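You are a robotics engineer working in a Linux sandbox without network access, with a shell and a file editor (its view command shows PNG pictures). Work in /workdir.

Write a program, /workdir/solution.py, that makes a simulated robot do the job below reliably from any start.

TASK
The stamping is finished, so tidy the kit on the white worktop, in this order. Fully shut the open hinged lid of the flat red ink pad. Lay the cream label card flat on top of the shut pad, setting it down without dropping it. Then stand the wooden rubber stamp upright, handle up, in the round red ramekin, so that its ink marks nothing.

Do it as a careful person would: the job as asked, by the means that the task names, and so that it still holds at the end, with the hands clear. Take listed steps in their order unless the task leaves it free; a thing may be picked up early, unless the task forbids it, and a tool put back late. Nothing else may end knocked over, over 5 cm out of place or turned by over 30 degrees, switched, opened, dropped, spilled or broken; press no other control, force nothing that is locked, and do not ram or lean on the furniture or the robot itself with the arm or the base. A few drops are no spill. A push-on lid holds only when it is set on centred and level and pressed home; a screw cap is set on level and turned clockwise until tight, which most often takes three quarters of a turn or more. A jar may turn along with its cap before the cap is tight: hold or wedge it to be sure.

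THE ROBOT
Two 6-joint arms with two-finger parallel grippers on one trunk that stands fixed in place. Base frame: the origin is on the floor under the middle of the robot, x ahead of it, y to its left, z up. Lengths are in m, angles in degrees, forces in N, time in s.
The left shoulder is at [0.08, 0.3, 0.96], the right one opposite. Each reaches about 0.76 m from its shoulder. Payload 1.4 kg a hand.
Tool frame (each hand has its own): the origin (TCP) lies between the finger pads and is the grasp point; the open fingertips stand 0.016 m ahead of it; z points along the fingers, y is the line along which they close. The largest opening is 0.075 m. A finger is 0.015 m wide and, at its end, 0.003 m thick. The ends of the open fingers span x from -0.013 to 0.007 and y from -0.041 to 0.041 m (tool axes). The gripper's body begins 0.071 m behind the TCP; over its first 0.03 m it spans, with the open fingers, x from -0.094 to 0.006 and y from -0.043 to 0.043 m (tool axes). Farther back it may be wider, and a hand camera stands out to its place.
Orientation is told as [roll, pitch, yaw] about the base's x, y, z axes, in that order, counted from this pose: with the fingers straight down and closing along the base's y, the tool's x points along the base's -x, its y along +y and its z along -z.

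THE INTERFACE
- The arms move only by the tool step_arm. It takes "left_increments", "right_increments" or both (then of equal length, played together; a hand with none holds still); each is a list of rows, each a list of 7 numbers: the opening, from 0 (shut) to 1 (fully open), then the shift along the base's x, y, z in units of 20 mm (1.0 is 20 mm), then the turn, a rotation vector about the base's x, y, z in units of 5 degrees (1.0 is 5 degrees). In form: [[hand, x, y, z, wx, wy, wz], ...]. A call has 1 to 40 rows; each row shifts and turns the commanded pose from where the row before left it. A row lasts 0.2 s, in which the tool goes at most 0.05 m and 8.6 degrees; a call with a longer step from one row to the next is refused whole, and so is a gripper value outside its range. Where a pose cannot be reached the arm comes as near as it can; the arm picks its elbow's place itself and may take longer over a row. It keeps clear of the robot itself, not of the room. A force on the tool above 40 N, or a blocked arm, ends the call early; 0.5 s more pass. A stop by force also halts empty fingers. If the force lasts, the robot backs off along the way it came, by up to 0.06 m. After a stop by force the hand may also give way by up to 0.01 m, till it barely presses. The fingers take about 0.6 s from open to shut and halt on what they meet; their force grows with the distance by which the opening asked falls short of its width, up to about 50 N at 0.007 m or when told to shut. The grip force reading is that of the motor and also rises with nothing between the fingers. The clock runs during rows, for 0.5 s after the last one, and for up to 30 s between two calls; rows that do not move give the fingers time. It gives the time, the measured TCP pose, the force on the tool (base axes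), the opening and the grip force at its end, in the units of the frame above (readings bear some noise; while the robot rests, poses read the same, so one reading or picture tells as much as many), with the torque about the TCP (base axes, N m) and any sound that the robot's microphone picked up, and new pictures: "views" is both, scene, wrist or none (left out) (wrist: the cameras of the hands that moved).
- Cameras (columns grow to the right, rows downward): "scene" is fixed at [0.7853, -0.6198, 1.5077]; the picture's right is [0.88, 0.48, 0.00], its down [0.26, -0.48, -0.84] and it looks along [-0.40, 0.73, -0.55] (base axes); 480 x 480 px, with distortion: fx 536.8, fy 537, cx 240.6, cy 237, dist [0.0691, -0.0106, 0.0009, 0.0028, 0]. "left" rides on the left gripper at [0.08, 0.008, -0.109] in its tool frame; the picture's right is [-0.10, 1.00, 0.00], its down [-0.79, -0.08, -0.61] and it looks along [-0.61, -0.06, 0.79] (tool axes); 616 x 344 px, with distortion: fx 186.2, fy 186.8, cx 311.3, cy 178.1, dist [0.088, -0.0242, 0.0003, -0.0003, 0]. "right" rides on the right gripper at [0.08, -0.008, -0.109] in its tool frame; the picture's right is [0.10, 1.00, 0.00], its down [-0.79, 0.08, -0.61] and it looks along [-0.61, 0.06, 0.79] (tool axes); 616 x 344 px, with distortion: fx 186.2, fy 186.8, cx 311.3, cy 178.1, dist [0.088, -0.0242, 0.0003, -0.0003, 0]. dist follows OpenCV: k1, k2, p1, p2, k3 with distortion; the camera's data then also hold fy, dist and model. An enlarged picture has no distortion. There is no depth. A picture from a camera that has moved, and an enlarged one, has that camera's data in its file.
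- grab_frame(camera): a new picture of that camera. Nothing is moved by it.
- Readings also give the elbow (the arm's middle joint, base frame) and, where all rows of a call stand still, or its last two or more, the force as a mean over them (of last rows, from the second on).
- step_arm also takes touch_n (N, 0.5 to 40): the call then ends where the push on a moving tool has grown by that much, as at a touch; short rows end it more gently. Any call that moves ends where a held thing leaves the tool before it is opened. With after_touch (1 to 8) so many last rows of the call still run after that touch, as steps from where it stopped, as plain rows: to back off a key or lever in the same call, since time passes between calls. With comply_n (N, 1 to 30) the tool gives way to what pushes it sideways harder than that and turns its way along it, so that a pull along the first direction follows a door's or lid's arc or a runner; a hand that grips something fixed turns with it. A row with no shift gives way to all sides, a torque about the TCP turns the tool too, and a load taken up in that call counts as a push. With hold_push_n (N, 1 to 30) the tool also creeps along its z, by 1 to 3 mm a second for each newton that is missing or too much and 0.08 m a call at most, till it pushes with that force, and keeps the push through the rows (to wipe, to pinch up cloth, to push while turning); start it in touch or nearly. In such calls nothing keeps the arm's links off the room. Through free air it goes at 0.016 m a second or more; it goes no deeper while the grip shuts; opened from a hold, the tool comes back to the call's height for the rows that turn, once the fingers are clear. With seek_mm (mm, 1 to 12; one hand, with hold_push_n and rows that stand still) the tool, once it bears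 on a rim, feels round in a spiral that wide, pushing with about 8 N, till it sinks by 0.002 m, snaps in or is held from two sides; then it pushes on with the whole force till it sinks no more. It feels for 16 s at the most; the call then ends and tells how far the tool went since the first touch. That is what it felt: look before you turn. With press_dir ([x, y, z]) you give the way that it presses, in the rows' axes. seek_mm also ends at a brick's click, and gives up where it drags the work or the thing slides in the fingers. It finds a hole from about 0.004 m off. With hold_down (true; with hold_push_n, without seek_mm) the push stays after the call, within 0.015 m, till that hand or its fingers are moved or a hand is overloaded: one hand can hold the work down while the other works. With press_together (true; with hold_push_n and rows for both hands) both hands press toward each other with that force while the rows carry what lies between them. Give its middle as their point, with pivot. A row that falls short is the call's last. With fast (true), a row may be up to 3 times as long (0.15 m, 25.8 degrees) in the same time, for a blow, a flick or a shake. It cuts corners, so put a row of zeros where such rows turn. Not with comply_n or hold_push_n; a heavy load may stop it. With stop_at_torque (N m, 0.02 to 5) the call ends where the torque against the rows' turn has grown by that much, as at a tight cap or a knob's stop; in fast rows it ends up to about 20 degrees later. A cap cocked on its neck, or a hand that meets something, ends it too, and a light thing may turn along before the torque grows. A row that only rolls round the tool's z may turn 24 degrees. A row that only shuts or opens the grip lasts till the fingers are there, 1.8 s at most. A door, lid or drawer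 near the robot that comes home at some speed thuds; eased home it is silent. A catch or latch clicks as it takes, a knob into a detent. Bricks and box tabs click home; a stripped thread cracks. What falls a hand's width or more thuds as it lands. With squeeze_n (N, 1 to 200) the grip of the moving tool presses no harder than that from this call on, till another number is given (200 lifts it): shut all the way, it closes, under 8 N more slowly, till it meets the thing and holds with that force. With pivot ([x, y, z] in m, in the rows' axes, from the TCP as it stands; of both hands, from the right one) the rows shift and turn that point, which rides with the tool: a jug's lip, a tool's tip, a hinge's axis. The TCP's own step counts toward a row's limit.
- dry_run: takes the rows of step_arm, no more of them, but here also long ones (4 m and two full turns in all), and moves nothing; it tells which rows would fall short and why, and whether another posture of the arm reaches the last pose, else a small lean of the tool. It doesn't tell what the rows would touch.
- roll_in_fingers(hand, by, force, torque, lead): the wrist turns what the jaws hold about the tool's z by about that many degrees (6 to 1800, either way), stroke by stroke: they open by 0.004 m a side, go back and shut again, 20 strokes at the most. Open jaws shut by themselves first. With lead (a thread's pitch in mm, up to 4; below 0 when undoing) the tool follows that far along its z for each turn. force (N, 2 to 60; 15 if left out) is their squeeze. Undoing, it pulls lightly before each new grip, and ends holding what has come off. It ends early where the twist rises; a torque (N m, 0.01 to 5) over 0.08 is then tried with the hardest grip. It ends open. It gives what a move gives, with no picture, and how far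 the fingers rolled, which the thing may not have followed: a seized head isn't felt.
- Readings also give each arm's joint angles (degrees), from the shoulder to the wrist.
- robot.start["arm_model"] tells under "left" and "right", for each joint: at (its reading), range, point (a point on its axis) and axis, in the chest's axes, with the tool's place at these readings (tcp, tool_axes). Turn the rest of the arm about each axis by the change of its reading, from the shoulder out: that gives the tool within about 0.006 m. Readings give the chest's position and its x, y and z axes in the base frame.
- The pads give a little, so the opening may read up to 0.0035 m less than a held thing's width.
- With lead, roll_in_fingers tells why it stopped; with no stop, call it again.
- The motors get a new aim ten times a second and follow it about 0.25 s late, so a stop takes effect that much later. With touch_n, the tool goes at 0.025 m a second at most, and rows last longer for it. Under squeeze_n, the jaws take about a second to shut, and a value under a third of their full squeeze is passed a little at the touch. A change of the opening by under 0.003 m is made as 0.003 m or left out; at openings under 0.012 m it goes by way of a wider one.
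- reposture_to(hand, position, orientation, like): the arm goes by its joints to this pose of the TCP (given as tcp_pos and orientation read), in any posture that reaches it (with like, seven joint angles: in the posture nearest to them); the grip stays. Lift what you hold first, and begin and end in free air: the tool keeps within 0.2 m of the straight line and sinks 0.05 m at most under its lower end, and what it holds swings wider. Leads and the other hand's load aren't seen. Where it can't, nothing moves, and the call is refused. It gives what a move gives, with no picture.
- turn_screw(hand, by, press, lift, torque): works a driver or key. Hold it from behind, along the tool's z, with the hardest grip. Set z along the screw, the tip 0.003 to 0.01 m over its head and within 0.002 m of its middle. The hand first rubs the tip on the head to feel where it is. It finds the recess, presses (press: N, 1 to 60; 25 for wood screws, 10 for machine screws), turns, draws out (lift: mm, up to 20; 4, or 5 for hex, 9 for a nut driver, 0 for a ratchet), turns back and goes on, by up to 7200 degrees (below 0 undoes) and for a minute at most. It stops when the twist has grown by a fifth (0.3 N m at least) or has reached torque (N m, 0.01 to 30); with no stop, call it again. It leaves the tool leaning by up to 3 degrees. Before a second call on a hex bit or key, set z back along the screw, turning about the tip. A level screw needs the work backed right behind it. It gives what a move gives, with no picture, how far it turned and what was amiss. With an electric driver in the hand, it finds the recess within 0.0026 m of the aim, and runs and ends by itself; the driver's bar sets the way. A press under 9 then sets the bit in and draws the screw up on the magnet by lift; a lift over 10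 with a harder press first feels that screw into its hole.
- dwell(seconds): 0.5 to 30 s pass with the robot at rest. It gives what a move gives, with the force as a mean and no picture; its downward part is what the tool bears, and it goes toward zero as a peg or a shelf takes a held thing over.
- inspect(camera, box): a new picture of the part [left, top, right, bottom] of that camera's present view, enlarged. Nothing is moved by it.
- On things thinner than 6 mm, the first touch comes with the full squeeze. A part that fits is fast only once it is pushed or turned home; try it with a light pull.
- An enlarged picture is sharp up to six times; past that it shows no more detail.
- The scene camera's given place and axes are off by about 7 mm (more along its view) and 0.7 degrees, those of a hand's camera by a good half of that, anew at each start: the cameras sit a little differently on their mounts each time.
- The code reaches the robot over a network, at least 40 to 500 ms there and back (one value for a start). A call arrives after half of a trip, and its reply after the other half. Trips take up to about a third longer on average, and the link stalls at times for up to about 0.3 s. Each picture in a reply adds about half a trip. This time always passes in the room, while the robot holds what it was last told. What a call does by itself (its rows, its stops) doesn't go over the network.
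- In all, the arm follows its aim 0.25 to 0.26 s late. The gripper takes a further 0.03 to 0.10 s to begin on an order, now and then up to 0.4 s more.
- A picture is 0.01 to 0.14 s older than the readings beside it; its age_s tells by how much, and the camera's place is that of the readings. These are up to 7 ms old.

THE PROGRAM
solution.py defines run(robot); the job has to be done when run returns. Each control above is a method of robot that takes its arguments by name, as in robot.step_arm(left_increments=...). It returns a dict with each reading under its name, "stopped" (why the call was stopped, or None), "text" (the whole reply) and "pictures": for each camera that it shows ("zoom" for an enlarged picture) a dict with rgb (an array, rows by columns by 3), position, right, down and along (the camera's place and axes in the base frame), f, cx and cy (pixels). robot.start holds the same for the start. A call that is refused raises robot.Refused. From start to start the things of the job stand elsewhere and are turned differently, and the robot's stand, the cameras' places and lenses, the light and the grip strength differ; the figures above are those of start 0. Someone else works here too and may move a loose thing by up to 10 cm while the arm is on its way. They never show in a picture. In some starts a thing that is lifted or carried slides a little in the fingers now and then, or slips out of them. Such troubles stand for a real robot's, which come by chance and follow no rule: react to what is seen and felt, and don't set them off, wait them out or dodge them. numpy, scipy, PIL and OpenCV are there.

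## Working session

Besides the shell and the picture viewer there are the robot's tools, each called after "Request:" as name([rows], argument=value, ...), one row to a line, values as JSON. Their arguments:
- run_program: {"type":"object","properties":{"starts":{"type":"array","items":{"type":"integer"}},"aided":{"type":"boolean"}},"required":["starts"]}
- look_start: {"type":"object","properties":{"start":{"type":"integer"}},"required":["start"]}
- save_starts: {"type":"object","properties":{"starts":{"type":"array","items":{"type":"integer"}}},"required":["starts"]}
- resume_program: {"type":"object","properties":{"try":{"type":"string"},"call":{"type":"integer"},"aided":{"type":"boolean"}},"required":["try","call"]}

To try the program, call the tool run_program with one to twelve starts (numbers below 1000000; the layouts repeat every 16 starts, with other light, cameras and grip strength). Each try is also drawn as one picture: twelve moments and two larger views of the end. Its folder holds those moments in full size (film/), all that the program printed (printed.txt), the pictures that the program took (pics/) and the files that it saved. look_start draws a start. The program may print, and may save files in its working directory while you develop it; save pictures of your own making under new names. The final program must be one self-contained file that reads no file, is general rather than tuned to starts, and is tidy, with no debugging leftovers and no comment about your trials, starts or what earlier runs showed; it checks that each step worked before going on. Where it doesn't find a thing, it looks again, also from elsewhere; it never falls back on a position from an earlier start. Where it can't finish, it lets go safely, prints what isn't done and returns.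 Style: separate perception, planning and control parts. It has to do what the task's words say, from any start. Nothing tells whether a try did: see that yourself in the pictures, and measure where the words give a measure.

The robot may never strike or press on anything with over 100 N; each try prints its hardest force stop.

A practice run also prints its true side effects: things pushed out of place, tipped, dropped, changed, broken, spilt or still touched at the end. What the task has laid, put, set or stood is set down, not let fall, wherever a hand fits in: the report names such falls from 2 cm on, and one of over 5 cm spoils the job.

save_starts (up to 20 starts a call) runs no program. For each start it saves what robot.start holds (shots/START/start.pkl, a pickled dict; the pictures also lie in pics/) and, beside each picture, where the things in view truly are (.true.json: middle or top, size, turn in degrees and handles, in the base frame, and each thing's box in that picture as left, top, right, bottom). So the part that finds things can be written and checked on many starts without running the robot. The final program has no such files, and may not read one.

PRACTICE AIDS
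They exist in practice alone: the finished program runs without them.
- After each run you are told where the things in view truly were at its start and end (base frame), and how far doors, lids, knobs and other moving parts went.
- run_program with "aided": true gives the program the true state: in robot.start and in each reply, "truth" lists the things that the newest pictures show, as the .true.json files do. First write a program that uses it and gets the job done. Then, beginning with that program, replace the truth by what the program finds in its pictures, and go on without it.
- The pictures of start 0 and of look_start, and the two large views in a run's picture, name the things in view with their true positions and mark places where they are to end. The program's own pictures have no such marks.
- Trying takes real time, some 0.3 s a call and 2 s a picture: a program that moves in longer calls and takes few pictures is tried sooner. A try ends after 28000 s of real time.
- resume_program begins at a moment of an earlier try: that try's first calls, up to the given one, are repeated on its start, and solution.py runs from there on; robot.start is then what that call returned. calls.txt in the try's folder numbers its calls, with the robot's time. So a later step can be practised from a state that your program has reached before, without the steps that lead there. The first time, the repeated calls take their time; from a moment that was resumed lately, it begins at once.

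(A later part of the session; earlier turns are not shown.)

```bash
cd /workdir; wc -l src/*; cat src/00_head.py src/10_geometry.py src/20_shapes.py
```

```text
   22 src/00_head.py
  157 src/10_geometry.py
  143 src/20_shapes.py
  229 src/22_view.py
  216 src/24_belief.py
  154 src/26_eyes.py
  471 src/30_planning.py
  149 src/40_control.py
  432 src/50_job.py
 1973 total
"""Shut the ink pad, lay the label card on it and stand the rubber stamp in the ramekin.

Perception fits the outlines of simple solids to the pictures and fuses the fits in one Kalman
filter, which also learns how far the hands and cameras are from where they are read. Planning
picks arm, posture and way by reach and clearance. Control plays poses on the soft arms and
corrects them by the readings. The job does the three steps and looks at the result of each.

Poses are 4 x 4 matrices. Places are in the worktop frame: the base frame's axes, with z counted
from the worktop. Lengths are in m and angles in degrees; a twist is a small pose change as a
rotation vector in degrees followed by a shift in mm.
"""
from collections import Counter
from contextlib import suppress
from dataclasses import dataclass
from functools import lru_cache
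from itertools import product

import cv2
import numpy as np
from scipy.linalg import block_diag
from scipy.spatial.transform import Rotation

# ======================================================================================
# Geometry and kinematics
# ======================================================================================

SIDES = ("left", "right")
AHEAD, LEFT, UP = np.eye(3)
FINGERS_DOWN = np.diag([-1.0, 1.0, -1.0])
FULL_OPENING = 0.075
TIP = np.array([0.0, 0.0, 0.016])


def rotation(vector):
    return cv2.Rodrigues(np.radians(np.asarray(vector, float)))[0]


def rotation_vector(matrix):
    return Rotation.from_matrix(matrix).as_rotvec(degrees=True)


def frame(axes=np.eye(3), origin=(0.0, 0.0, 0.0)):
    pose = np.eye(4)
    pose[:3, :3], pose[:3, 3] = axes, origin
    return pose


def inverse(pose):
    return frame(pose[:3, :3].T, -pose[:3, :3].T @ pose[:3, 3])


def apply(pose, points):
    return np.asarray(points, float) @ pose[:3, :3].T + pose[:3, 3]


def shifted(pose, shift):
    return frame(pose[:3, :3], pose[:3, 3] + shift)


def twist(values):
    return frame(rotation(values[:3]), values[3:6] / 1000)


def untwist(pose):
    return np.r_[rotation_vector(pose[:3, :3]), pose[:3, 3] * 1000]


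def gap_between(a, b):
    """Distance and angle between two poses."""
    change = untwist(inverse(a) @ b)
    return np.linalg.norm(change[3:]) / 1000, np.linalg.norm(change[:3])


def standing(origin, yaw):
    return frame(rotation(UP * yaw), origin)


def bearing(vector):
    return np.degrees(np.arctan2(vector[1], vector[0]))


def heading(yaw):
    return rotation(UP * yaw)[:, 0]


def yaw_of(pose):
    return bearing(pose[:3, 0])


def tilt_of(pose):
    return np.degrees(np.arccos(np.clip(pose[2, 2], -1, 1)))


def righting(pose):
    """The least turn that brings a pose's z axis upright."""
    axis = np.cross(pose[:3, 2], UP)
    return rotation(axis / max(np.linalg.norm(axis), 1e-9) * tilt_of(pose))


def wrapped(angle, period=360):
    return (angle + period / 2) % period - period / 2


def tool_axes(azimuth, lean, roll=0):
    """Fingers leaning from straight down toward an azimuth, then rolled about themselves."""
    return rotation(UP * azimuth) @ rotation(-LEFT * lean) @ rotation(UP * roll) @ FINGERS_DOWN


def box(low, high, bevel=0.0):
    """Corner points of a box whose edges are rounded by the bevel."""
    signs = np.array(list(product((-1, 1), repeat=3)))
    middle, half = np.add(low, high) / 2, np.subtract(high, low) / 2
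    if not bevel:
        return middle + signs * half
    ways = [np.array(way) / np.linalg.norm(way) for way in product((0, 1), repeat=3) if any(way)]
    return np.vstack([middle + signs * (half - bevel + bevel * way) for way in ways])


def lathe(*profile, count=36):
    """Points of a body of revolution about z, from (radius, height) pairs."""
    turn = np.linspace(0, 2 * np.pi, count, endpoint=False)
    return np.vstack([np.c_[r * np.cos(turn), r * np.sin(turn), np.full(count, z)]
                      for r, z in profile])


class Kinematics:
    """One arm in the base frame: a turret, three parallel pitch joints, a swing and a roll."""

    def __init__(self, model, chest):
        used = [0, 1, 3, 4, 5, 6]
        points, axes = np.array(model["point"])[used] + chest, np.array(model["axis"])[used]
        tool = frame(np.array(model["tool_axes"]).T, np.array(model["tcp"]) + chest)
        wrist = points[4] + axes[4] * ((points[5] - points[4]) @ axes[4])
        self.foot = np.r_[points[0][:2], points[1][2]]
        self.offset = np.linalg.norm(points[1] - self.foot)
        self.lengths = np.linalg.norm(np.diff([*points[1:4], wrist], axis=0), axis=1)
        self.wrist_in_tool = apply(inverse(tool), wrist)
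        senses = np.sign([axes[0][2], 1, 1, 1, -axes[4] @ tool[:3, 0], -axes[5] @ tool[:3, 2]])
        travel = np.array(model["range"])[used] - np.array(model["at"])[used, None]
        ends = self.joints(tool)[:, None] + senses[:, None] * travel
        self.low, self.high = ends.min(1), ends.max(1)
        self.low[2] = max(self.low[2], 12)

    def joints(self, pose):
        """Joint angles that reach the pose, with a straight elbow where it lies too far."""
        wrist = apply(pose, self.wrist_in_tool) - self.foot
        turret = np.arctan2(wrist[1], wrist[0])
        axes = rotation(-UP * np.degrees(turret)) @ pose[:3, :3]
        pitch = np.arctan2(axes[0, 2], axes[2, 2]) % (2 * np.pi)
        swing = np.arcsin(np.clip(axes[1, 2], -1, 1))
        roll = np.arctan2(-axes[1, 0], axes[1, 1])
        upper, fore, last = self.lengths
        out = np.hypot(wrist[0], wrist[1]) - self.offset - last * np.sin(pitch)
        rise = wrist[2] - last * np.cos(pitch)
        bend = np.arccos(np.clip((out**2 + rise**2 - upper**2 - fore**2) / (2 * upper * fore), -1, 1))
        shoulder = np.arctan2(out, rise) - np.arctan2(fore * np.sin(bend), upper + fore * np.cos(bend))
        return np.degrees([turret, shoulder, bend, pitch - shoulder - bend, swing, roll])

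    def chain(self, joints):
        """The tool's pose, and a point and the direction of each joint's axis."""
        axes = rotation(UP * joints[0])
        points, ways = [self.foot, self.foot + axes[:, 0] * self.offset], [UP]
        for angle, length in zip(joints[1:4], self.lengths):
            axes = axes @ rotation(LEFT * angle)
            points.append(points[-1] + axes[:, 2] * length)
            ways.append(axes[:, 1])
        ways.append(-axes[:, 0])
        axes = axes @ rotation(-AHEAD * joints[4]) @ rotation(-UP * joints[5])
        tool = frame(axes, points[-1] - axes @ self.wrist_in_tool)
        return tool, np.array(points + points[-1:]), np.array(ways + [-axes[:, 2]])

    def pose(self, joints):
        return self.chain(joints)[0]

    def margin(self, joints):
        """Degrees left to the nearest joint limit."""
        return min((joints - self.low).min(), (self.high - joints).min())


# ======================================================================================
# Perception: what the things look like
# ======================================================================================

PAD_HALF = np.array([0.055, 0.0375])
PAD_HEIGHT = 0.018
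HINGE = np.array([0.0, 0.0353, 0.009])
LID_LENGTH, LID_THICKNESS = 0.073, 0.009
CARD_HALF = np.array([0.0425, 0.0275])
RAMEKIN_RADIUS, RAMEKIN_HEIGHT, RAMEKIN_FLOOR = 0.0455, 0.0465, 0.008
STAMP_HALF = np.array([0.031, 0.016])
KNOB_HEIGHT, KNOB_RADIUS = 0.061, 0.016


def lid_frame(angle):
    return frame(rotation(-AHEAD * angle), HINGE)


@dataclass
class Outline:
    """Points along a thing's silhouette in one picture."""
    points: np.ndarray
    on_lid: np.ndarray
    pixels: np.ndarray
    normals: np.ndarray

    def where(self, keep):
        return Outline(self.points[keep], self.on_lid[keep], self.pixels[keep], self.normals[keep])

    def joined(self, other):
        return Outline(*(np.concatenate(pair) for pair in zip(vars(self).values(), vars(other).values())))


class Silhouette:
    """The picture of one convex solid."""

    def __init__(self, view, pose, corners, on_lid=False):
        pixels = view.project(apply(pose, corners))
        order = cv2.convexHull(pixels.astype(np.float32), returnPoints=False)[:, 0]
        self.corners, self.pixels, self.on_lid = corners[order], pixels[order], on_lid
        sides = np.roll(self.pixels, -1, axis=0) - self.pixels
        self.lengths = np.linalg.norm(sides, axis=1) + 1e-9
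        self.normals = sides[:, ::-1] * [1, -1] / self.lengths[:, None]

    def covers(self, pixels, margin=0):
        return (pixels @ self.normals.T - (self.pixels * self.normals).sum(1)).max(1) < margin

    def outline(self, view, pose):
        ends = np.cumsum(self.lengths)
        count = int(np.clip(ends[-1] / 3, 10, 70))
        along = (np.arange(count) + 0.5) * ends[-1] / count
        side = np.searchsorted(ends, along)
        share = ((ends[side] - along) / self.lengths[side])[:, None]
        points = self.corners[side] * share + np.roll(self.corners, -1, axis=0)[side] * (1 - share)
        return Outline(points, np.full(count, self.on_lid), view.project(apply(pose, points)),
                       self.normals[side])


@dataclass
class Wall:
    """The picture of a hollow thing less its opening: what hides a thing that stands in it."""
    solid: Silhouette
    hole: Silhouette

    def covers(self, pixels, margin=0):
        return self.solid.covers(pixels, margin) & ~self.hole.covers(pixels, -margin)


@dataclass
class Shape:
    """A thing of one colour made of convex solids, in a frame at the middle of its foot."""
    colour: str
    solids: list
    period: float = 360
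    lid: np.ndarray = None
    hole: np.ndarray = None
    trusted: object = None
    covered_by: tuple = ("dark",)
    lost_against: tuple = ()

    def silhouettes(self, view, pose, angle):
        solids = [(solid, False) for solid in self.solids]
        if self.lid is not None:
            solids.append((apply(lid_frame(angle), self.lid), True))
        return [Silhouette(view, pose, solid, on_lid) for solid, on_lid in solids
                if apply(pose, solid)[:, 2].min() > 0.02]

    def outline(self, view, pose, angle):
        """Where the thing's colour should end, given its pose in the camera's frame."""
        whole = Outline(np.zeros((0, 3)), np.zeros(0, bool), np.zeros((0, 2)), np.zeros((0, 2)))
        parts = self.silhouettes(view, pose, angle)
        least_gap = 2 + 3 * view.pixels_per_mm(pose[None, :3, 3])
        for part in parts:
            line = part.outline(view, pose)
            for other, gap in product(parts, (0.1, least_gap)):
                if other is not part:
                    line = line.where(~other.covers(line.pixels + gap * line.normals))
            whole = whole.joined(line)
        if self.hole is not None and parts:
            hole = Silhouette(view, pose, self.hole)
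            rim = hole.outline(view, pose)
            rim.normals = -rim.normals
            whole = whole.where(~hole.covers(whole.pixels - 3 * whole.normals))
            walled = np.any([part.covers(rim.pixels - 3 * rim.normals) for part in parts], axis=0)
            whole = whole.joined(rim.where(walled))
        return whole.where(self.trusted(whole.points)) if self.trusted else whole


def finger_end(sense):
    face = [(-0.0058, 0.0169), (-0.0179, 0.0036), (-0.0281, -0.012), (0.006, -0.012), (0.0055, 0.0169)]
    back = [(0.0055, 0.0405, 0.0169), (0.006, 0.0452, -0.012)]
    return np.array([(x, FULL_OPENING / 2, z) for x, z in face] + back) * [1, sense, 1]


SHAPES = {
    "pad": Shape(
        "red",
        [box((-0.0543, -0.0371, 0), (0.0543, 0.0336, 0.0094), 0.0012),
         box((-0.05, -0.032, 0.005), (0.05, 0.032, 0.013))],
        lid=box((-0.0545, -LID_LENGTH, 0), (0.0545, -0.0012, 0.0087), 0.0012),
        covered_by=("dark", "cream")),
    "ramekin": Shape(
        "red",
        [lathe((0.0408, 0), (0.0425, 0.003), (0.0439, 0.037)),
         lathe((RAMEKIN_RADIUS, 0.037), (RAMEKIN_RADIUS, 0.0445), (0.044, RAMEKIN_HEIGHT))],
        period=1, hole=lathe((0.0415, RAMEKIN_HEIGHT))),
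    "stamp": Shape(
        "wood",
        [box((-0.0307, -0.0149, 0.0039), (0.0307, 0.0149, 0.0162), 0.002),
         lathe((0.0086, 0.0162), (0.0073, 0.0352), count=16),
         lathe((0.0073, 0.0352), (0.0142, 0.053), (0.0158, KNOB_HEIGHT), (0.0148, 0.067),
               (0.0097, 0.073), (0.0002, 0.077), count=20)],
        period=180, trusted=lambda points: (points[:, 2] > 0.013) | (abs(points[:, 0]) > 0.028),
        lost_against=("wood",)),
    "card": Shape("cream", [box((*-CARD_HALF, 0), (*CARD_HALF, 0.001))], period=180, lost_against=("cream",)),
    "edge": Shape("bright", [box((0, y, 0), (0.03, y + 0.06, 0)) for y in np.arange(-0.12, 0.36, 0.06)],
                  trusted=lambda points: points[:, 0] < 1e-6, covered_by=()),
    "fingers": Shape("dark", [finger_end(1), finger_end(-1)],
                     trusted=lambda points: points[:, 2] > -0.008, covered_by=()),
}
THINGS = ("pad", "ramekin", "stamp", "card")
```

```bash
cd /workdir; cat src/22_view.py src/24_belief.py
```

```text
# ======================================================================================
# Perception: pictures
# ======================================================================================

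NOMINAL_WORKTOP = 0.91
EDGE_BLEED = 0.3  # pixels by which the white ground eats into a thing's outline
SEARCH_AREA = np.mgrid[0.30:0.76:0.004, -0.24:0.60:0.004, 0:1].reshape(3, -1).T


def ramp(values, zero, one):
    return np.clip((values - zero) / (one - zero), 0, 1)


def sample(image, pixels, outside=0.0):
    if not pixels.size:
        return np.zeros(pixels.shape[:-1] + image.shape[2:])
    flat = pixels.reshape(len(pixels), -1, 2).astype(np.float32)
    values = cv2.remap(image, flat, None, cv2.INTER_LINEAR, borderValue=outside)
    return values.reshape(pixels.shape[:-1] + image.shape[2:])


def camera_pose(picture):
    u, _, v = np.linalg.svd(np.c_[picture["right"], picture["down"], picture["along"]])
    return frame(u @ v, picture["position"])


class View:
    """One picture, rid of its distortion, balanced to the white worktop and sorted by colour."""

    def __init__(self, camera, picture):
        self.camera, self.given = camera, camera_pose(picture)
        self.focal = np.array([picture["f"], picture.get("fy", picture["f"])])
        self.centre = np.array([picture["cx"], picture["cy"]])
        self.size = picture["rgb"].shape[1::-1]
        rgb, self.blank = self._undistorted(picture)
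        self._sort_colours(cv2.GaussianBlur(rgb, (0, 0), 0.6) / self._white(rgb))

    def _undistorted(self, picture):
        lens = np.r_[np.c_[np.diag(self.focal), self.centre], [[0, 0, 1]]]
        source = cv2.initUndistortRectifyMap(lens, np.array(picture.get("dist", np.zeros(5))), None, lens,
                                             self.size, cv2.CV_32FC2)[0]
        rgb = cv2.remap(picture["rgb"], source, None, cv2.INTER_CUBIC).astype(np.float32)
        return rgb, (~self.shows(source)).astype(np.float32)

    def _white(self, rgb):
        area = SEARCH_AREA[(abs(SEARCH_AREA[:, :2] - (0.55, 0.15)) < (0.16, 0.22)).all(1)]
        pixels = self.pixels_of(self.given, area + UP * NOMINAL_WORKTOP)
        pixels = pixels[self.shows(pixels)].astype(int)
        colours = rgb[pixels[:, 1], pixels[:, 0]] if len(pixels) > 100 else rgb.reshape(-1, 3)[::37]
        brightness = colours.min(1)
        return np.maximum(np.median(colours[brightness >= np.median(brightness)], axis=0), 1)

    def _sort_colours(self, image):
        r, g, b = cv2.split(image)
        red, yellow = np.log((r + 0.04) / (g + 0.04)), np.log((g + 0.04) / (b + 0.04))
        self.chroma, self.light = np.dstack([r - g, g - b]), image.min(2)
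        paint = (ramp(red, 0.25, 0.6) * ramp(yellow, -0.22, -0.12)
                 * ramp(yellow - 0.35 * red, 0.15, 0.05) * ramp(r, 0.1, 0.18))
        shade = ramp(image.max(2), 0.5, 0.3) * ramp(red, 0.4, 0.25)
        self.colours = {
            "red": cv2.morphologyEx(paint, cv2.MORPH_CLOSE, np.ones((5, 5))),
            "sheen": ramp(red, 0.1, 0.16) * ramp(red, 0.5, 0.4) * ramp(abs(yellow), 0.1, 0.06),
            "wood": ramp(red, 0.1, 0.22) * ramp(red, 0.8, 0.6) * ramp(yellow, 0.15, 0.3) * ramp(r, 0.15, 0.25),
            "cream": ramp(yellow, 0.02, 0.10) * ramp(yellow, 0.34, 0.24) * ramp(red, 0.22, 0.14) * ramp(g, 0.35, 0.5),
            "pink": ramp(red, 0.2, 0.3) * ramp(yellow, -0.12, -0.2) * ramp(g, 0.2, 0.3),
            "dark": cv2.morphologyEx(shade, cv2.MORPH_OPEN, np.ones((5, 5))),
            "bright": 4 * np.log(self.light + 0.04),
        }

    def project(self, points):
        return points[..., :2] / np.maximum(points[..., 2:], 1e-3) * self.focal + self.centre

    def pixels_of(self, camera, points):
        return self.project(apply(inverse(camera), points))

    def shows(self, pixels):
        return ((pixels >= 1) & (pixels <= np.subtract(self.size, 2))).all(-1)

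    def pixels_per_mm(self, points):
        return self.focal[0] / max(np.median(points[:, 2]), 0.03) / 1000

    def hides(self, shape, line):
        """Which outline points lie beyond the picture or behind something else."""
        inner, outer = line.pixels - 2.5 * line.normals, line.pixels + 2.5 * line.normals
        covers = [sample(self.blank, inner, 1), sample(self.blank, outer, 1)]
        if shape.colour != "dark":
            covers += [sample(self.colours[other], inner) for other in self.colours
                       if other not in (shape.colour, "bright")]
        covers += [sample(self.colours[other], outer) for other in shape.covered_by + shape.lost_against]
        return np.max(covers, axis=0) > 0.6

    def edges(self, shape, line, reach):
        """How far out along its normal each outline point finds the colour's end, and whether it does."""
        def across(image, steps, outside=0.0):
            return sample(image, line.pixels[:, None] + steps[..., None] * line.normals[:, None], outside)

        def windows(values):
            return np.lib.stride_tricks.sliding_window_view(values, 7, axis=1)

        steps = np.arange(-reach - 3, reach + 4)
        fall = windows(across(self.colours[shape.colour], steps)) @ np.array([1, 1, 1, 0, -1, -1, -1]) / 3
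        fall *= windows(across(self.blank, steps, 1)).max(2) < 0.5
        for other in shape.covered_by:
            fall *= windows(across(self.colours[other], steps)).max(2) < 0.6
        best = (np.minimum(fall, 1 + fall / 20) * (1 - 0.4 * (steps[3:-3] / reach) ** 2)).argmax(1)
        shift = steps[3:-3][best].astype(float)
        signal = self.light[..., None] if shape.colour in ("dark", "bright") else self.chroma
        fine = np.arange(-3, 3.1, 0.5)
        for _ in range(2):
            profile = across(signal, shift[:, None] + fine)
            profile = profile - profile[:, -2:].mean(1, keepdims=True)
            contrast = profile[:, :2].mean(1, keepdims=True)
            share = np.clip((profile * contrast).sum(2) / ((contrast**2).sum(2) + 1e-9), 0, 1)
            shift += np.clip((share[:, 1:] + share[:, :-1]).sum(1) / 4 - 3, -1.5, 1.5)
        return shift + EDGE_BLEED, fall[np.arange(len(best)), best] > 0.35


# ======================================================================================
# Perception: fitting a shape to a picture
# ======================================================================================

@dataclass
class Fit:
    """A shape laid on a picture, with what the picture says of a further change to it.

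    The change is a twist, a turn of the lid and a swelling of the outline in mm; `rows` times
    the change should equal `wanted`, up to unit noise.
    """
    pose: np.ndarray
    angle: float
    rows: np.ndarray
    wanted: np.ndarray
    swelling: float
    agreement: float
    coverage: float


def outline_slopes(view, pose, line, scale):
    """Pixels that each outline point moves outward per unit of change (see Fit)."""
    points = apply(pose, line.points)
    sideways = line.normals * view.focal / points[:, 2:]
    pull = np.c_[sideways, -(sideways * points[:, :2]).sum(1) / points[:, 2]] @ pose[:3, :3]
    lid = -np.cross(line.points - HINGE, pull)[:, 0] * line.on_lid
    return np.c_[np.radians(np.cross(line.points, pull)), pull / 1000, np.radians(lid), np.full(len(lid), scale)]


def fit_shape(view, shape, pose, angle, spread, screens=()):
    """Pull a shape onto its edges from a pose in the camera's frame, known with the covariance `spread`."""
    line = shape.outline(view, pose, angle)
    if view.shows(line.pixels).sum() < 8:
        return None
    scale = view.pixels_per_mm(apply(pose, line.points[view.shows(line.pixels)]))
    noise = np.hypot(0.4, 0.35 * scale)
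    stiffness = np.linalg.inv(block_diag(spread, (noise / scale) ** 2))
    change = np.zeros(8)
    for reach_mm in (10, 10, 6, 4, 2.5, 2):
        reach = int(max(3, reach_mm * scale))
        now, lid = pose @ twist(change), angle + change[6]
        line = shape.outline(view, now, lid)
        if len(line.points) < 8:
            return None
        screened = np.any([screen.covers(line.pixels, margin=3) for screen in screens], axis=0)
        shift, found = view.edges(shape, line, reach)
        found &= ~screened
        if found.sum() < 8:
            return None
        slopes = outline_slopes(view, now, line, scale)
        wanted, step = shift - scale * change[7], np.zeros(8)
        for softness in (reach / 2, reach / 4, reach / 8):
            left_over = (wanted - slopes @ step) / max(softness, 1.5 * noise)
            weights = found / (1 + left_over**2) / noise**2 * min(1, 30 / found.sum())
            step = np.linalg.solve(slopes.T * weights @ slopes + stiffness,
                                   slopes.T * weights @ wanted - stiffness @ change)
        change += step
    agreeing = found & (abs(wanted - slopes @ step) < 2.5 * noise)
    expected = agreeing | ~(screened | view.hides(shape, line))
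    reduced = np.linalg.qr(np.c_[slopes, shift] * np.sqrt(weights * agreeing)[:, None], mode="r")[:8]
    return Fit(now, lid, reduced[:, :8], reduced[:, 8], noise / scale,
               agreeing.sum() / max(expected.sum(), 1), agreeing.mean())


def likely_places(view, camera, shape, postures, area):
    """The best few guesses (pose, lid angle) for a shape in any posture and yaw over the area."""
    colour = view.colours[shape.colour]
    area = area[view.shows(view.pixels_of(camera, area))]
    if not len(area):
        return []
    distance = cv2.distanceTransform((colour < 0.5).astype(np.uint8), cv2.DIST_L2, 3)
    points = apply(inverse(camera), area + UP * 0.01)
    area = area[sample(distance, view.project(points), 1e3) * points[:, 2] / view.focal[0] < 0.02]
    cells, cell_of = np.unique(np.floor(area[:, :2] / 0.08), axis=0, return_inverse=True)
    guesses = []
    for cell in range(len(cells)):
        places = area[cell_of.ravel() == cell]
        middle = places.mean(0)
        offsets = (places - middle) @ camera[:3, :3]
        depth = max(2.0, 4 * view.pixels_per_mm(apply(inverse(camera), places)))
        best = (0.2, None, None)
        for (posture, angle), yaw in product(postures, np.arange(0, shape.period, 12)):
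            pose = inverse(camera) @ standing(middle, yaw) @ posture
            line = shape.outline(view, pose, angle)
            line = line.where(slice(None, None, len(line.points) // 40 + 1))
            if len(line.points) < 8:
                continue
            pixels = view.project(apply(pose, line.points) + offsets[:, None])
            scores = sum(sample(colour, pixels - k * line.normals) - sample(colour, pixels + k * line.normals)
                         for k in (depth / 2, depth)).mean(1) / 2
            if scores.max() > best[0]:
                best = (scores.max(), standing(places[scores.argmax()], yaw) @ posture, angle)
        if best[1] is not None:
            guesses.append(best)
    return [guess[1:] for guess in sorted(guesses, key=lambda guess: -guess[0])[:4]]


def likely_edge(view, camera):
    """Where the worktop ends toward the robot: the first steady fall of brightness from within."""
    xs = np.arange(0.48, 0.24, -0.002)
    points = np.stack(np.meshgrid(xs, np.arange(-0.05, 0.35, 0.01), [0.0], indexing="ij"), -1)[:, :, 0]
    pixels = view.pixels_of(camera, points)
    light = np.where(view.shows(pixels), sample(view.colours["bright"], pixels), np.nan)
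    fall = light[:-8] - light[8:]
    share = (fall > 0.5).sum(1) / np.maximum(np.isfinite(fall).sum(1), 12)
    steady = np.flatnonzero(share > 0.6)
    if not len(steady):
        return []
    first = steady[steady < steady[0] + 8]
    return [(standing((xs[4:-4][first].mean(), 0, 0), 0), 0.0)]


# ======================================================================================
# Perception: one filter for the things, the cameras and the hands
# ======================================================================================

AT_REST = np.array([0.15, 0.15, 20, 30, 30, 0.3, 10])
IN_HAND = np.array([5, 5, 5, 4, 4, 4, 10])
ASKEW = np.array([8, 8, 20, 15, 15, 6, 10])
GRIP_SHAKE = np.array([1.2, 1.2, 1.5, 1.2, 1.2, 0.8])
FIT_FLOOR = np.array([0.3, 0.3, 0.3, 0.3, 0.3, 0.3, 0.7])
FIT_SLACK = np.array([1, 1, 4, 4, 4, 1, 3])
HAND_DRIFT = np.array([0.4, 0.4, 0.4, 1.5, 1.5, 1.5])
SURPRISE = 30


@dataclass
class Thing:
    """A thing's rough pose, on the worktop or in the hand that holds it; the filter holds the rest."""
    pose: np.ndarray
    angle: float = 0.0
    holder: str = None
    askew: bool = False


def read_pose(reply, side):
    axes = Rotation.from_euler("xyz", reply[side + "_orientation"], degrees=True).as_matrix()
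    return frame(axes @ FINGERS_DOWN, reply[side + "_tcp_pos"])


class Belief:
    """An iterated Kalman filter over the errors of the cameras, the hands and the things' poses."""

    def __init__(self, start):
        chest = np.array(start["chest position"])
        self.arms = {side: Kinematics(start["arm_model"][side], chest) for side in SIDES}
        self.readings = {side: read_pose(start, side) for side in SIDES}
        self.mounts = {side: inverse(self.readings[side]) @ camera_pose(start["pictures"][side]) for side in SIDES}
        self.things, self.slots, self.pink_votes = {}, {}, np.zeros(len(SEARCH_AREA))
        self.state, self.covariance = np.zeros(0), np.zeros((0, 0))
        self._renew("worktop", [8])
        self._renew("scene", [0.5, 0.5, 0.5, 5, 5, 8])
        for side in SIDES:
            self._renew(side + " joints", [0.5, 0.5, 0.5, 0.5, 0.5, 0.7, 0.7])
            self._renew(side + " tool", [3, 3, 3, 4, 4, 4])
            self._renew(side + " drift", HAND_DRIFT)
            self._renew(side + " mount", [0.25, 0.25, 0.25, 2.4, 2.4, 4.5])

    def _renew(self, name, deviations):
        """Start a block of the state afresh, unrelated to the others."""
        if name not in self.slots:
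            self.slots[name] = np.arange(len(deviations)) + len(self.state)
            self.state = np.r_[self.state, np.zeros(len(deviations))]
            self.covariance = block_diag(self.covariance, np.eye(len(deviations)))
        slot = self.slots[name]
        self.state[slot] = self.covariance[slot] = self.covariance[:, slot] = 0
        self.covariance[slot, slot] = np.square(deviations)

    def _block(self, name, state):
        return (self.state if state is None else state)[self.slots[name]]

    # ---- where things are

    def _lowered(self, pose, state=None):
        return shifted(pose, -UP * (NOMINAL_WORKTOP + self._block("worktop", state)[0] / 1000))

    def hand(self, side, reading=None, state=None):
        """Where the tool truly is when it is read at a pose (now, if none is given)."""
        arm, errors = self.arms[side], self._block(side + " joints", state)
        reading = self.readings[side] if reading is None else reading
        joints = arm.joints(reading)
        stretch = np.linalg.norm(reading[:2, 3] - arm.foot[:2]) / 0.5
        bent = joints + np.r_[errors[:5], 0] + np.r_[0, errors[5:], 0, 0, 0] * stretch
        pose = arm.pose(bent) @ inverse(arm.pose(joints)) @ reading
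        slack = self._block(side + " tool", state) + self._block(side + " drift", state)
        return self._lowered(pose @ twist(slack), state)

    def reading_for(self, side, pose):
        """The reading at which the tool truly is at a pose."""
        reading = shifted(pose, UP * NOMINAL_WORKTOP)
        for _ in range(2):
            reading = reading @ inverse(self.hand(side, reading)) @ pose
        return reading

    def camera(self, name, given, state=None):
        if name == "scene":
            return self._lowered(given @ twist(self._block("scene", state)), state)
        hand = self.hand(name, given @ inverse(self.mounts[name]), state)
        return hand @ self.mounts[name] @ twist(self._block(name + " mount", state))

    def pose(self, name, state=None):
        thing = self.things[name]
        pose = thing.pose @ twist(self._block(name, state))
        return self.hand(thing.holder, state=state) @ pose if thing.holder else pose

    def place(self, name):
        return self.pose(name)[:3, 3]

    def angle(self, name, state=None):
        return self.things[name].angle + self._block(name, state)[6]

    def holder(self, name):
        return self.things[name].holder if name in self.things else None

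    def grip(self, name):
        """A held thing's pose in the tool's frame."""
        return self.things[name].pose @ twist(self._block(name, None))

    # ---- what happens between pictures

    def moved_to(self, side, reading):
        """Take a new reading; what was learnt of the hand's drift fades with the way gone."""
        distance, turn = gap_between(self.readings[side], reading)
        kept, slot = np.exp(-distance / 0.3 - turn / 60), self.slots[side + " drift"]
        self.state[slot] *= kept
        self.covariance[slot] *= kept
        self.covariance[:, slot] *= kept
        self.covariance[slot, slot] += (1 - kept**2) * HAND_DRIFT**2
        self.readings[side] = reading

    def expect(self, name, pose, angle=0.0, holder=None, askew=False):
        """Forget what was known of a thing and expect it near a pose; a lid at 0 degrees is latched."""
        self.things[name] = Thing(inverse(self.hand(holder)) @ pose if holder else pose, angle, holder, askew)
        deviations = IN_HAND if holder else ASKEW if askew else AT_REST
        self._renew(name, deviations if angle else np.r_[deviations[:6], 0.1])

    def hand_over(self, name, holder):
        """A thing is gripped where it stands: what is known of it now holds in the hand's frame."""
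        def grip(state):
            return inverse(self.hand(holder, state=state)) @ self.pose(name, state)

        rough, slot, carry = grip(self.state), self.slots[name][:6], np.eye(len(self.state))
        carry[slot] = np.transpose([untwist(inverse(rough) @ grip(self.state + 0.01 * unit)) / 0.01 for unit in carry])
        self.covariance = carry @ self.covariance @ carry.T
        self.covariance[slot, slot] += GRIP_SHAKE**2
        self.things[name], self.state[slot] = Thing(rough, holder=holder), 0

    def expect_fingers(self, side):
        self.things["fingers"] = Thing(np.eye(4), holder=side)
        self._renew("fingers", np.full(7, 0.2))

    def unsettle(self, name):
        """A thing has been touched: it is no longer known to be just where it was."""
        thing = self.things[name]
        if not (thing.holder or thing.askew):
            self.state[self.slots[name][[0, 1, 5]]] = 0
        self.expect(name, self.pose(name), thing.angle and self.angle(name), thing.holder, thing.askew)

    def has_left(self, name, pose, distance, turn):
        """Whether a thing is now taken to be more than a distance or a turn from a pose."""
        gap = gap_between(pose, self.pose(name))
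        return gap[0] > distance or gap[1] > turn and name != "ramekin"

    # ---- what pictures tell

    def _change(self, view, name, pose, angle, state):
        """The twist and lid turn from a pose in the camera's frame to the one that the state implies."""
        seen = inverse(self.camera(view.camera, view.given, state)) @ self.pose(name, state)
        return np.r_[untwist(inverse(pose) @ seen), self.angle(name, state) - angle]

    def _slopes(self, view, name, pose, angle, state):
        owners = {view.camera, self.things[name].holder, name, "worktop"}
        change, slopes = self._change(view, name, pose, angle, state), np.zeros((7, len(state)))
        for block, slot in self.slots.items():
            if block in owners or block.split()[0] in owners:
                for index in slot:
                    nudged = state + 0.01 * (np.arange(len(state)) == index)
                    slopes[:, index] = (self._change(view, name, pose, angle, nudged) - change) / 0.01
        return change, slopes

    def forecast(self, view, name):
        """A thing's pose in the camera's frame, its lid angle and their covariance."""
        pose, angle = inverse(self.camera(view.camera, view.given)) @ self.pose(name), self.angle(name)
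        slopes = self._slopes(view, name, pose, angle, self.state)[1]
        return pose, angle, slopes @ self.covariance @ slopes.T + np.diag(FIT_SLACK**2)

    def _evidence(self, view, name, fit, state):
        change, slopes = self._slopes(view, name, fit.pose, fit.angle, state)
        rows = fit.rows[:, :7]
        noise = np.eye(8) + fit.rows * np.r_[FIT_FLOOR, fit.swelling] ** 2 @ fit.rows.T
        return fit.wanted - rows @ (change + slopes @ (self.state - state)), rows @ slopes, noise

    def _stacked(self, evidence):
        errors, slopes, noises = zip(*evidence)
        slopes = np.vstack(slopes)
        return np.concatenate(errors), slopes, slopes @ self.covariance @ slopes.T + block_diag(*noises)

    def _surprise(self, evidence):
        if not evidence:
            return 0.0
        errors, _, spread = self._stacked(evidence)
        return errors @ np.linalg.solve(spread, errors)

    def misfits(self, view, fits):
        """The things whose fits contradict what is known, given the other fits in the picture."""
        evidence = {name: self._evidence(view, name, fit, self.state) for name, fit in fits.items()}
        odd = []
        while evidence:
            rest = {name: self._surprise([e for other, e in evidence.items() if other != name]) for name in evidence}
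            worst = min(rest, key=rest.get)
            if self._surprise(list(evidence.values())) - rest[worst] < SURPRISE:
                break
            odd.append(worst)
            del evidence[worst]
        return odd

    def learn(self, view, fits):
        if not fits:
            return
        state = self.state
        for _ in range(2):
            errors, slopes, spread = self._stacked([self._evidence(view, *item, state) for item in fits.items()])
            gain = np.linalg.solve(spread, slopes @ self.covariance).T
            state = self.state + gain @ errors
        self.state = state
        self.covariance = self.covariance - gain @ spread @ gain.T
```

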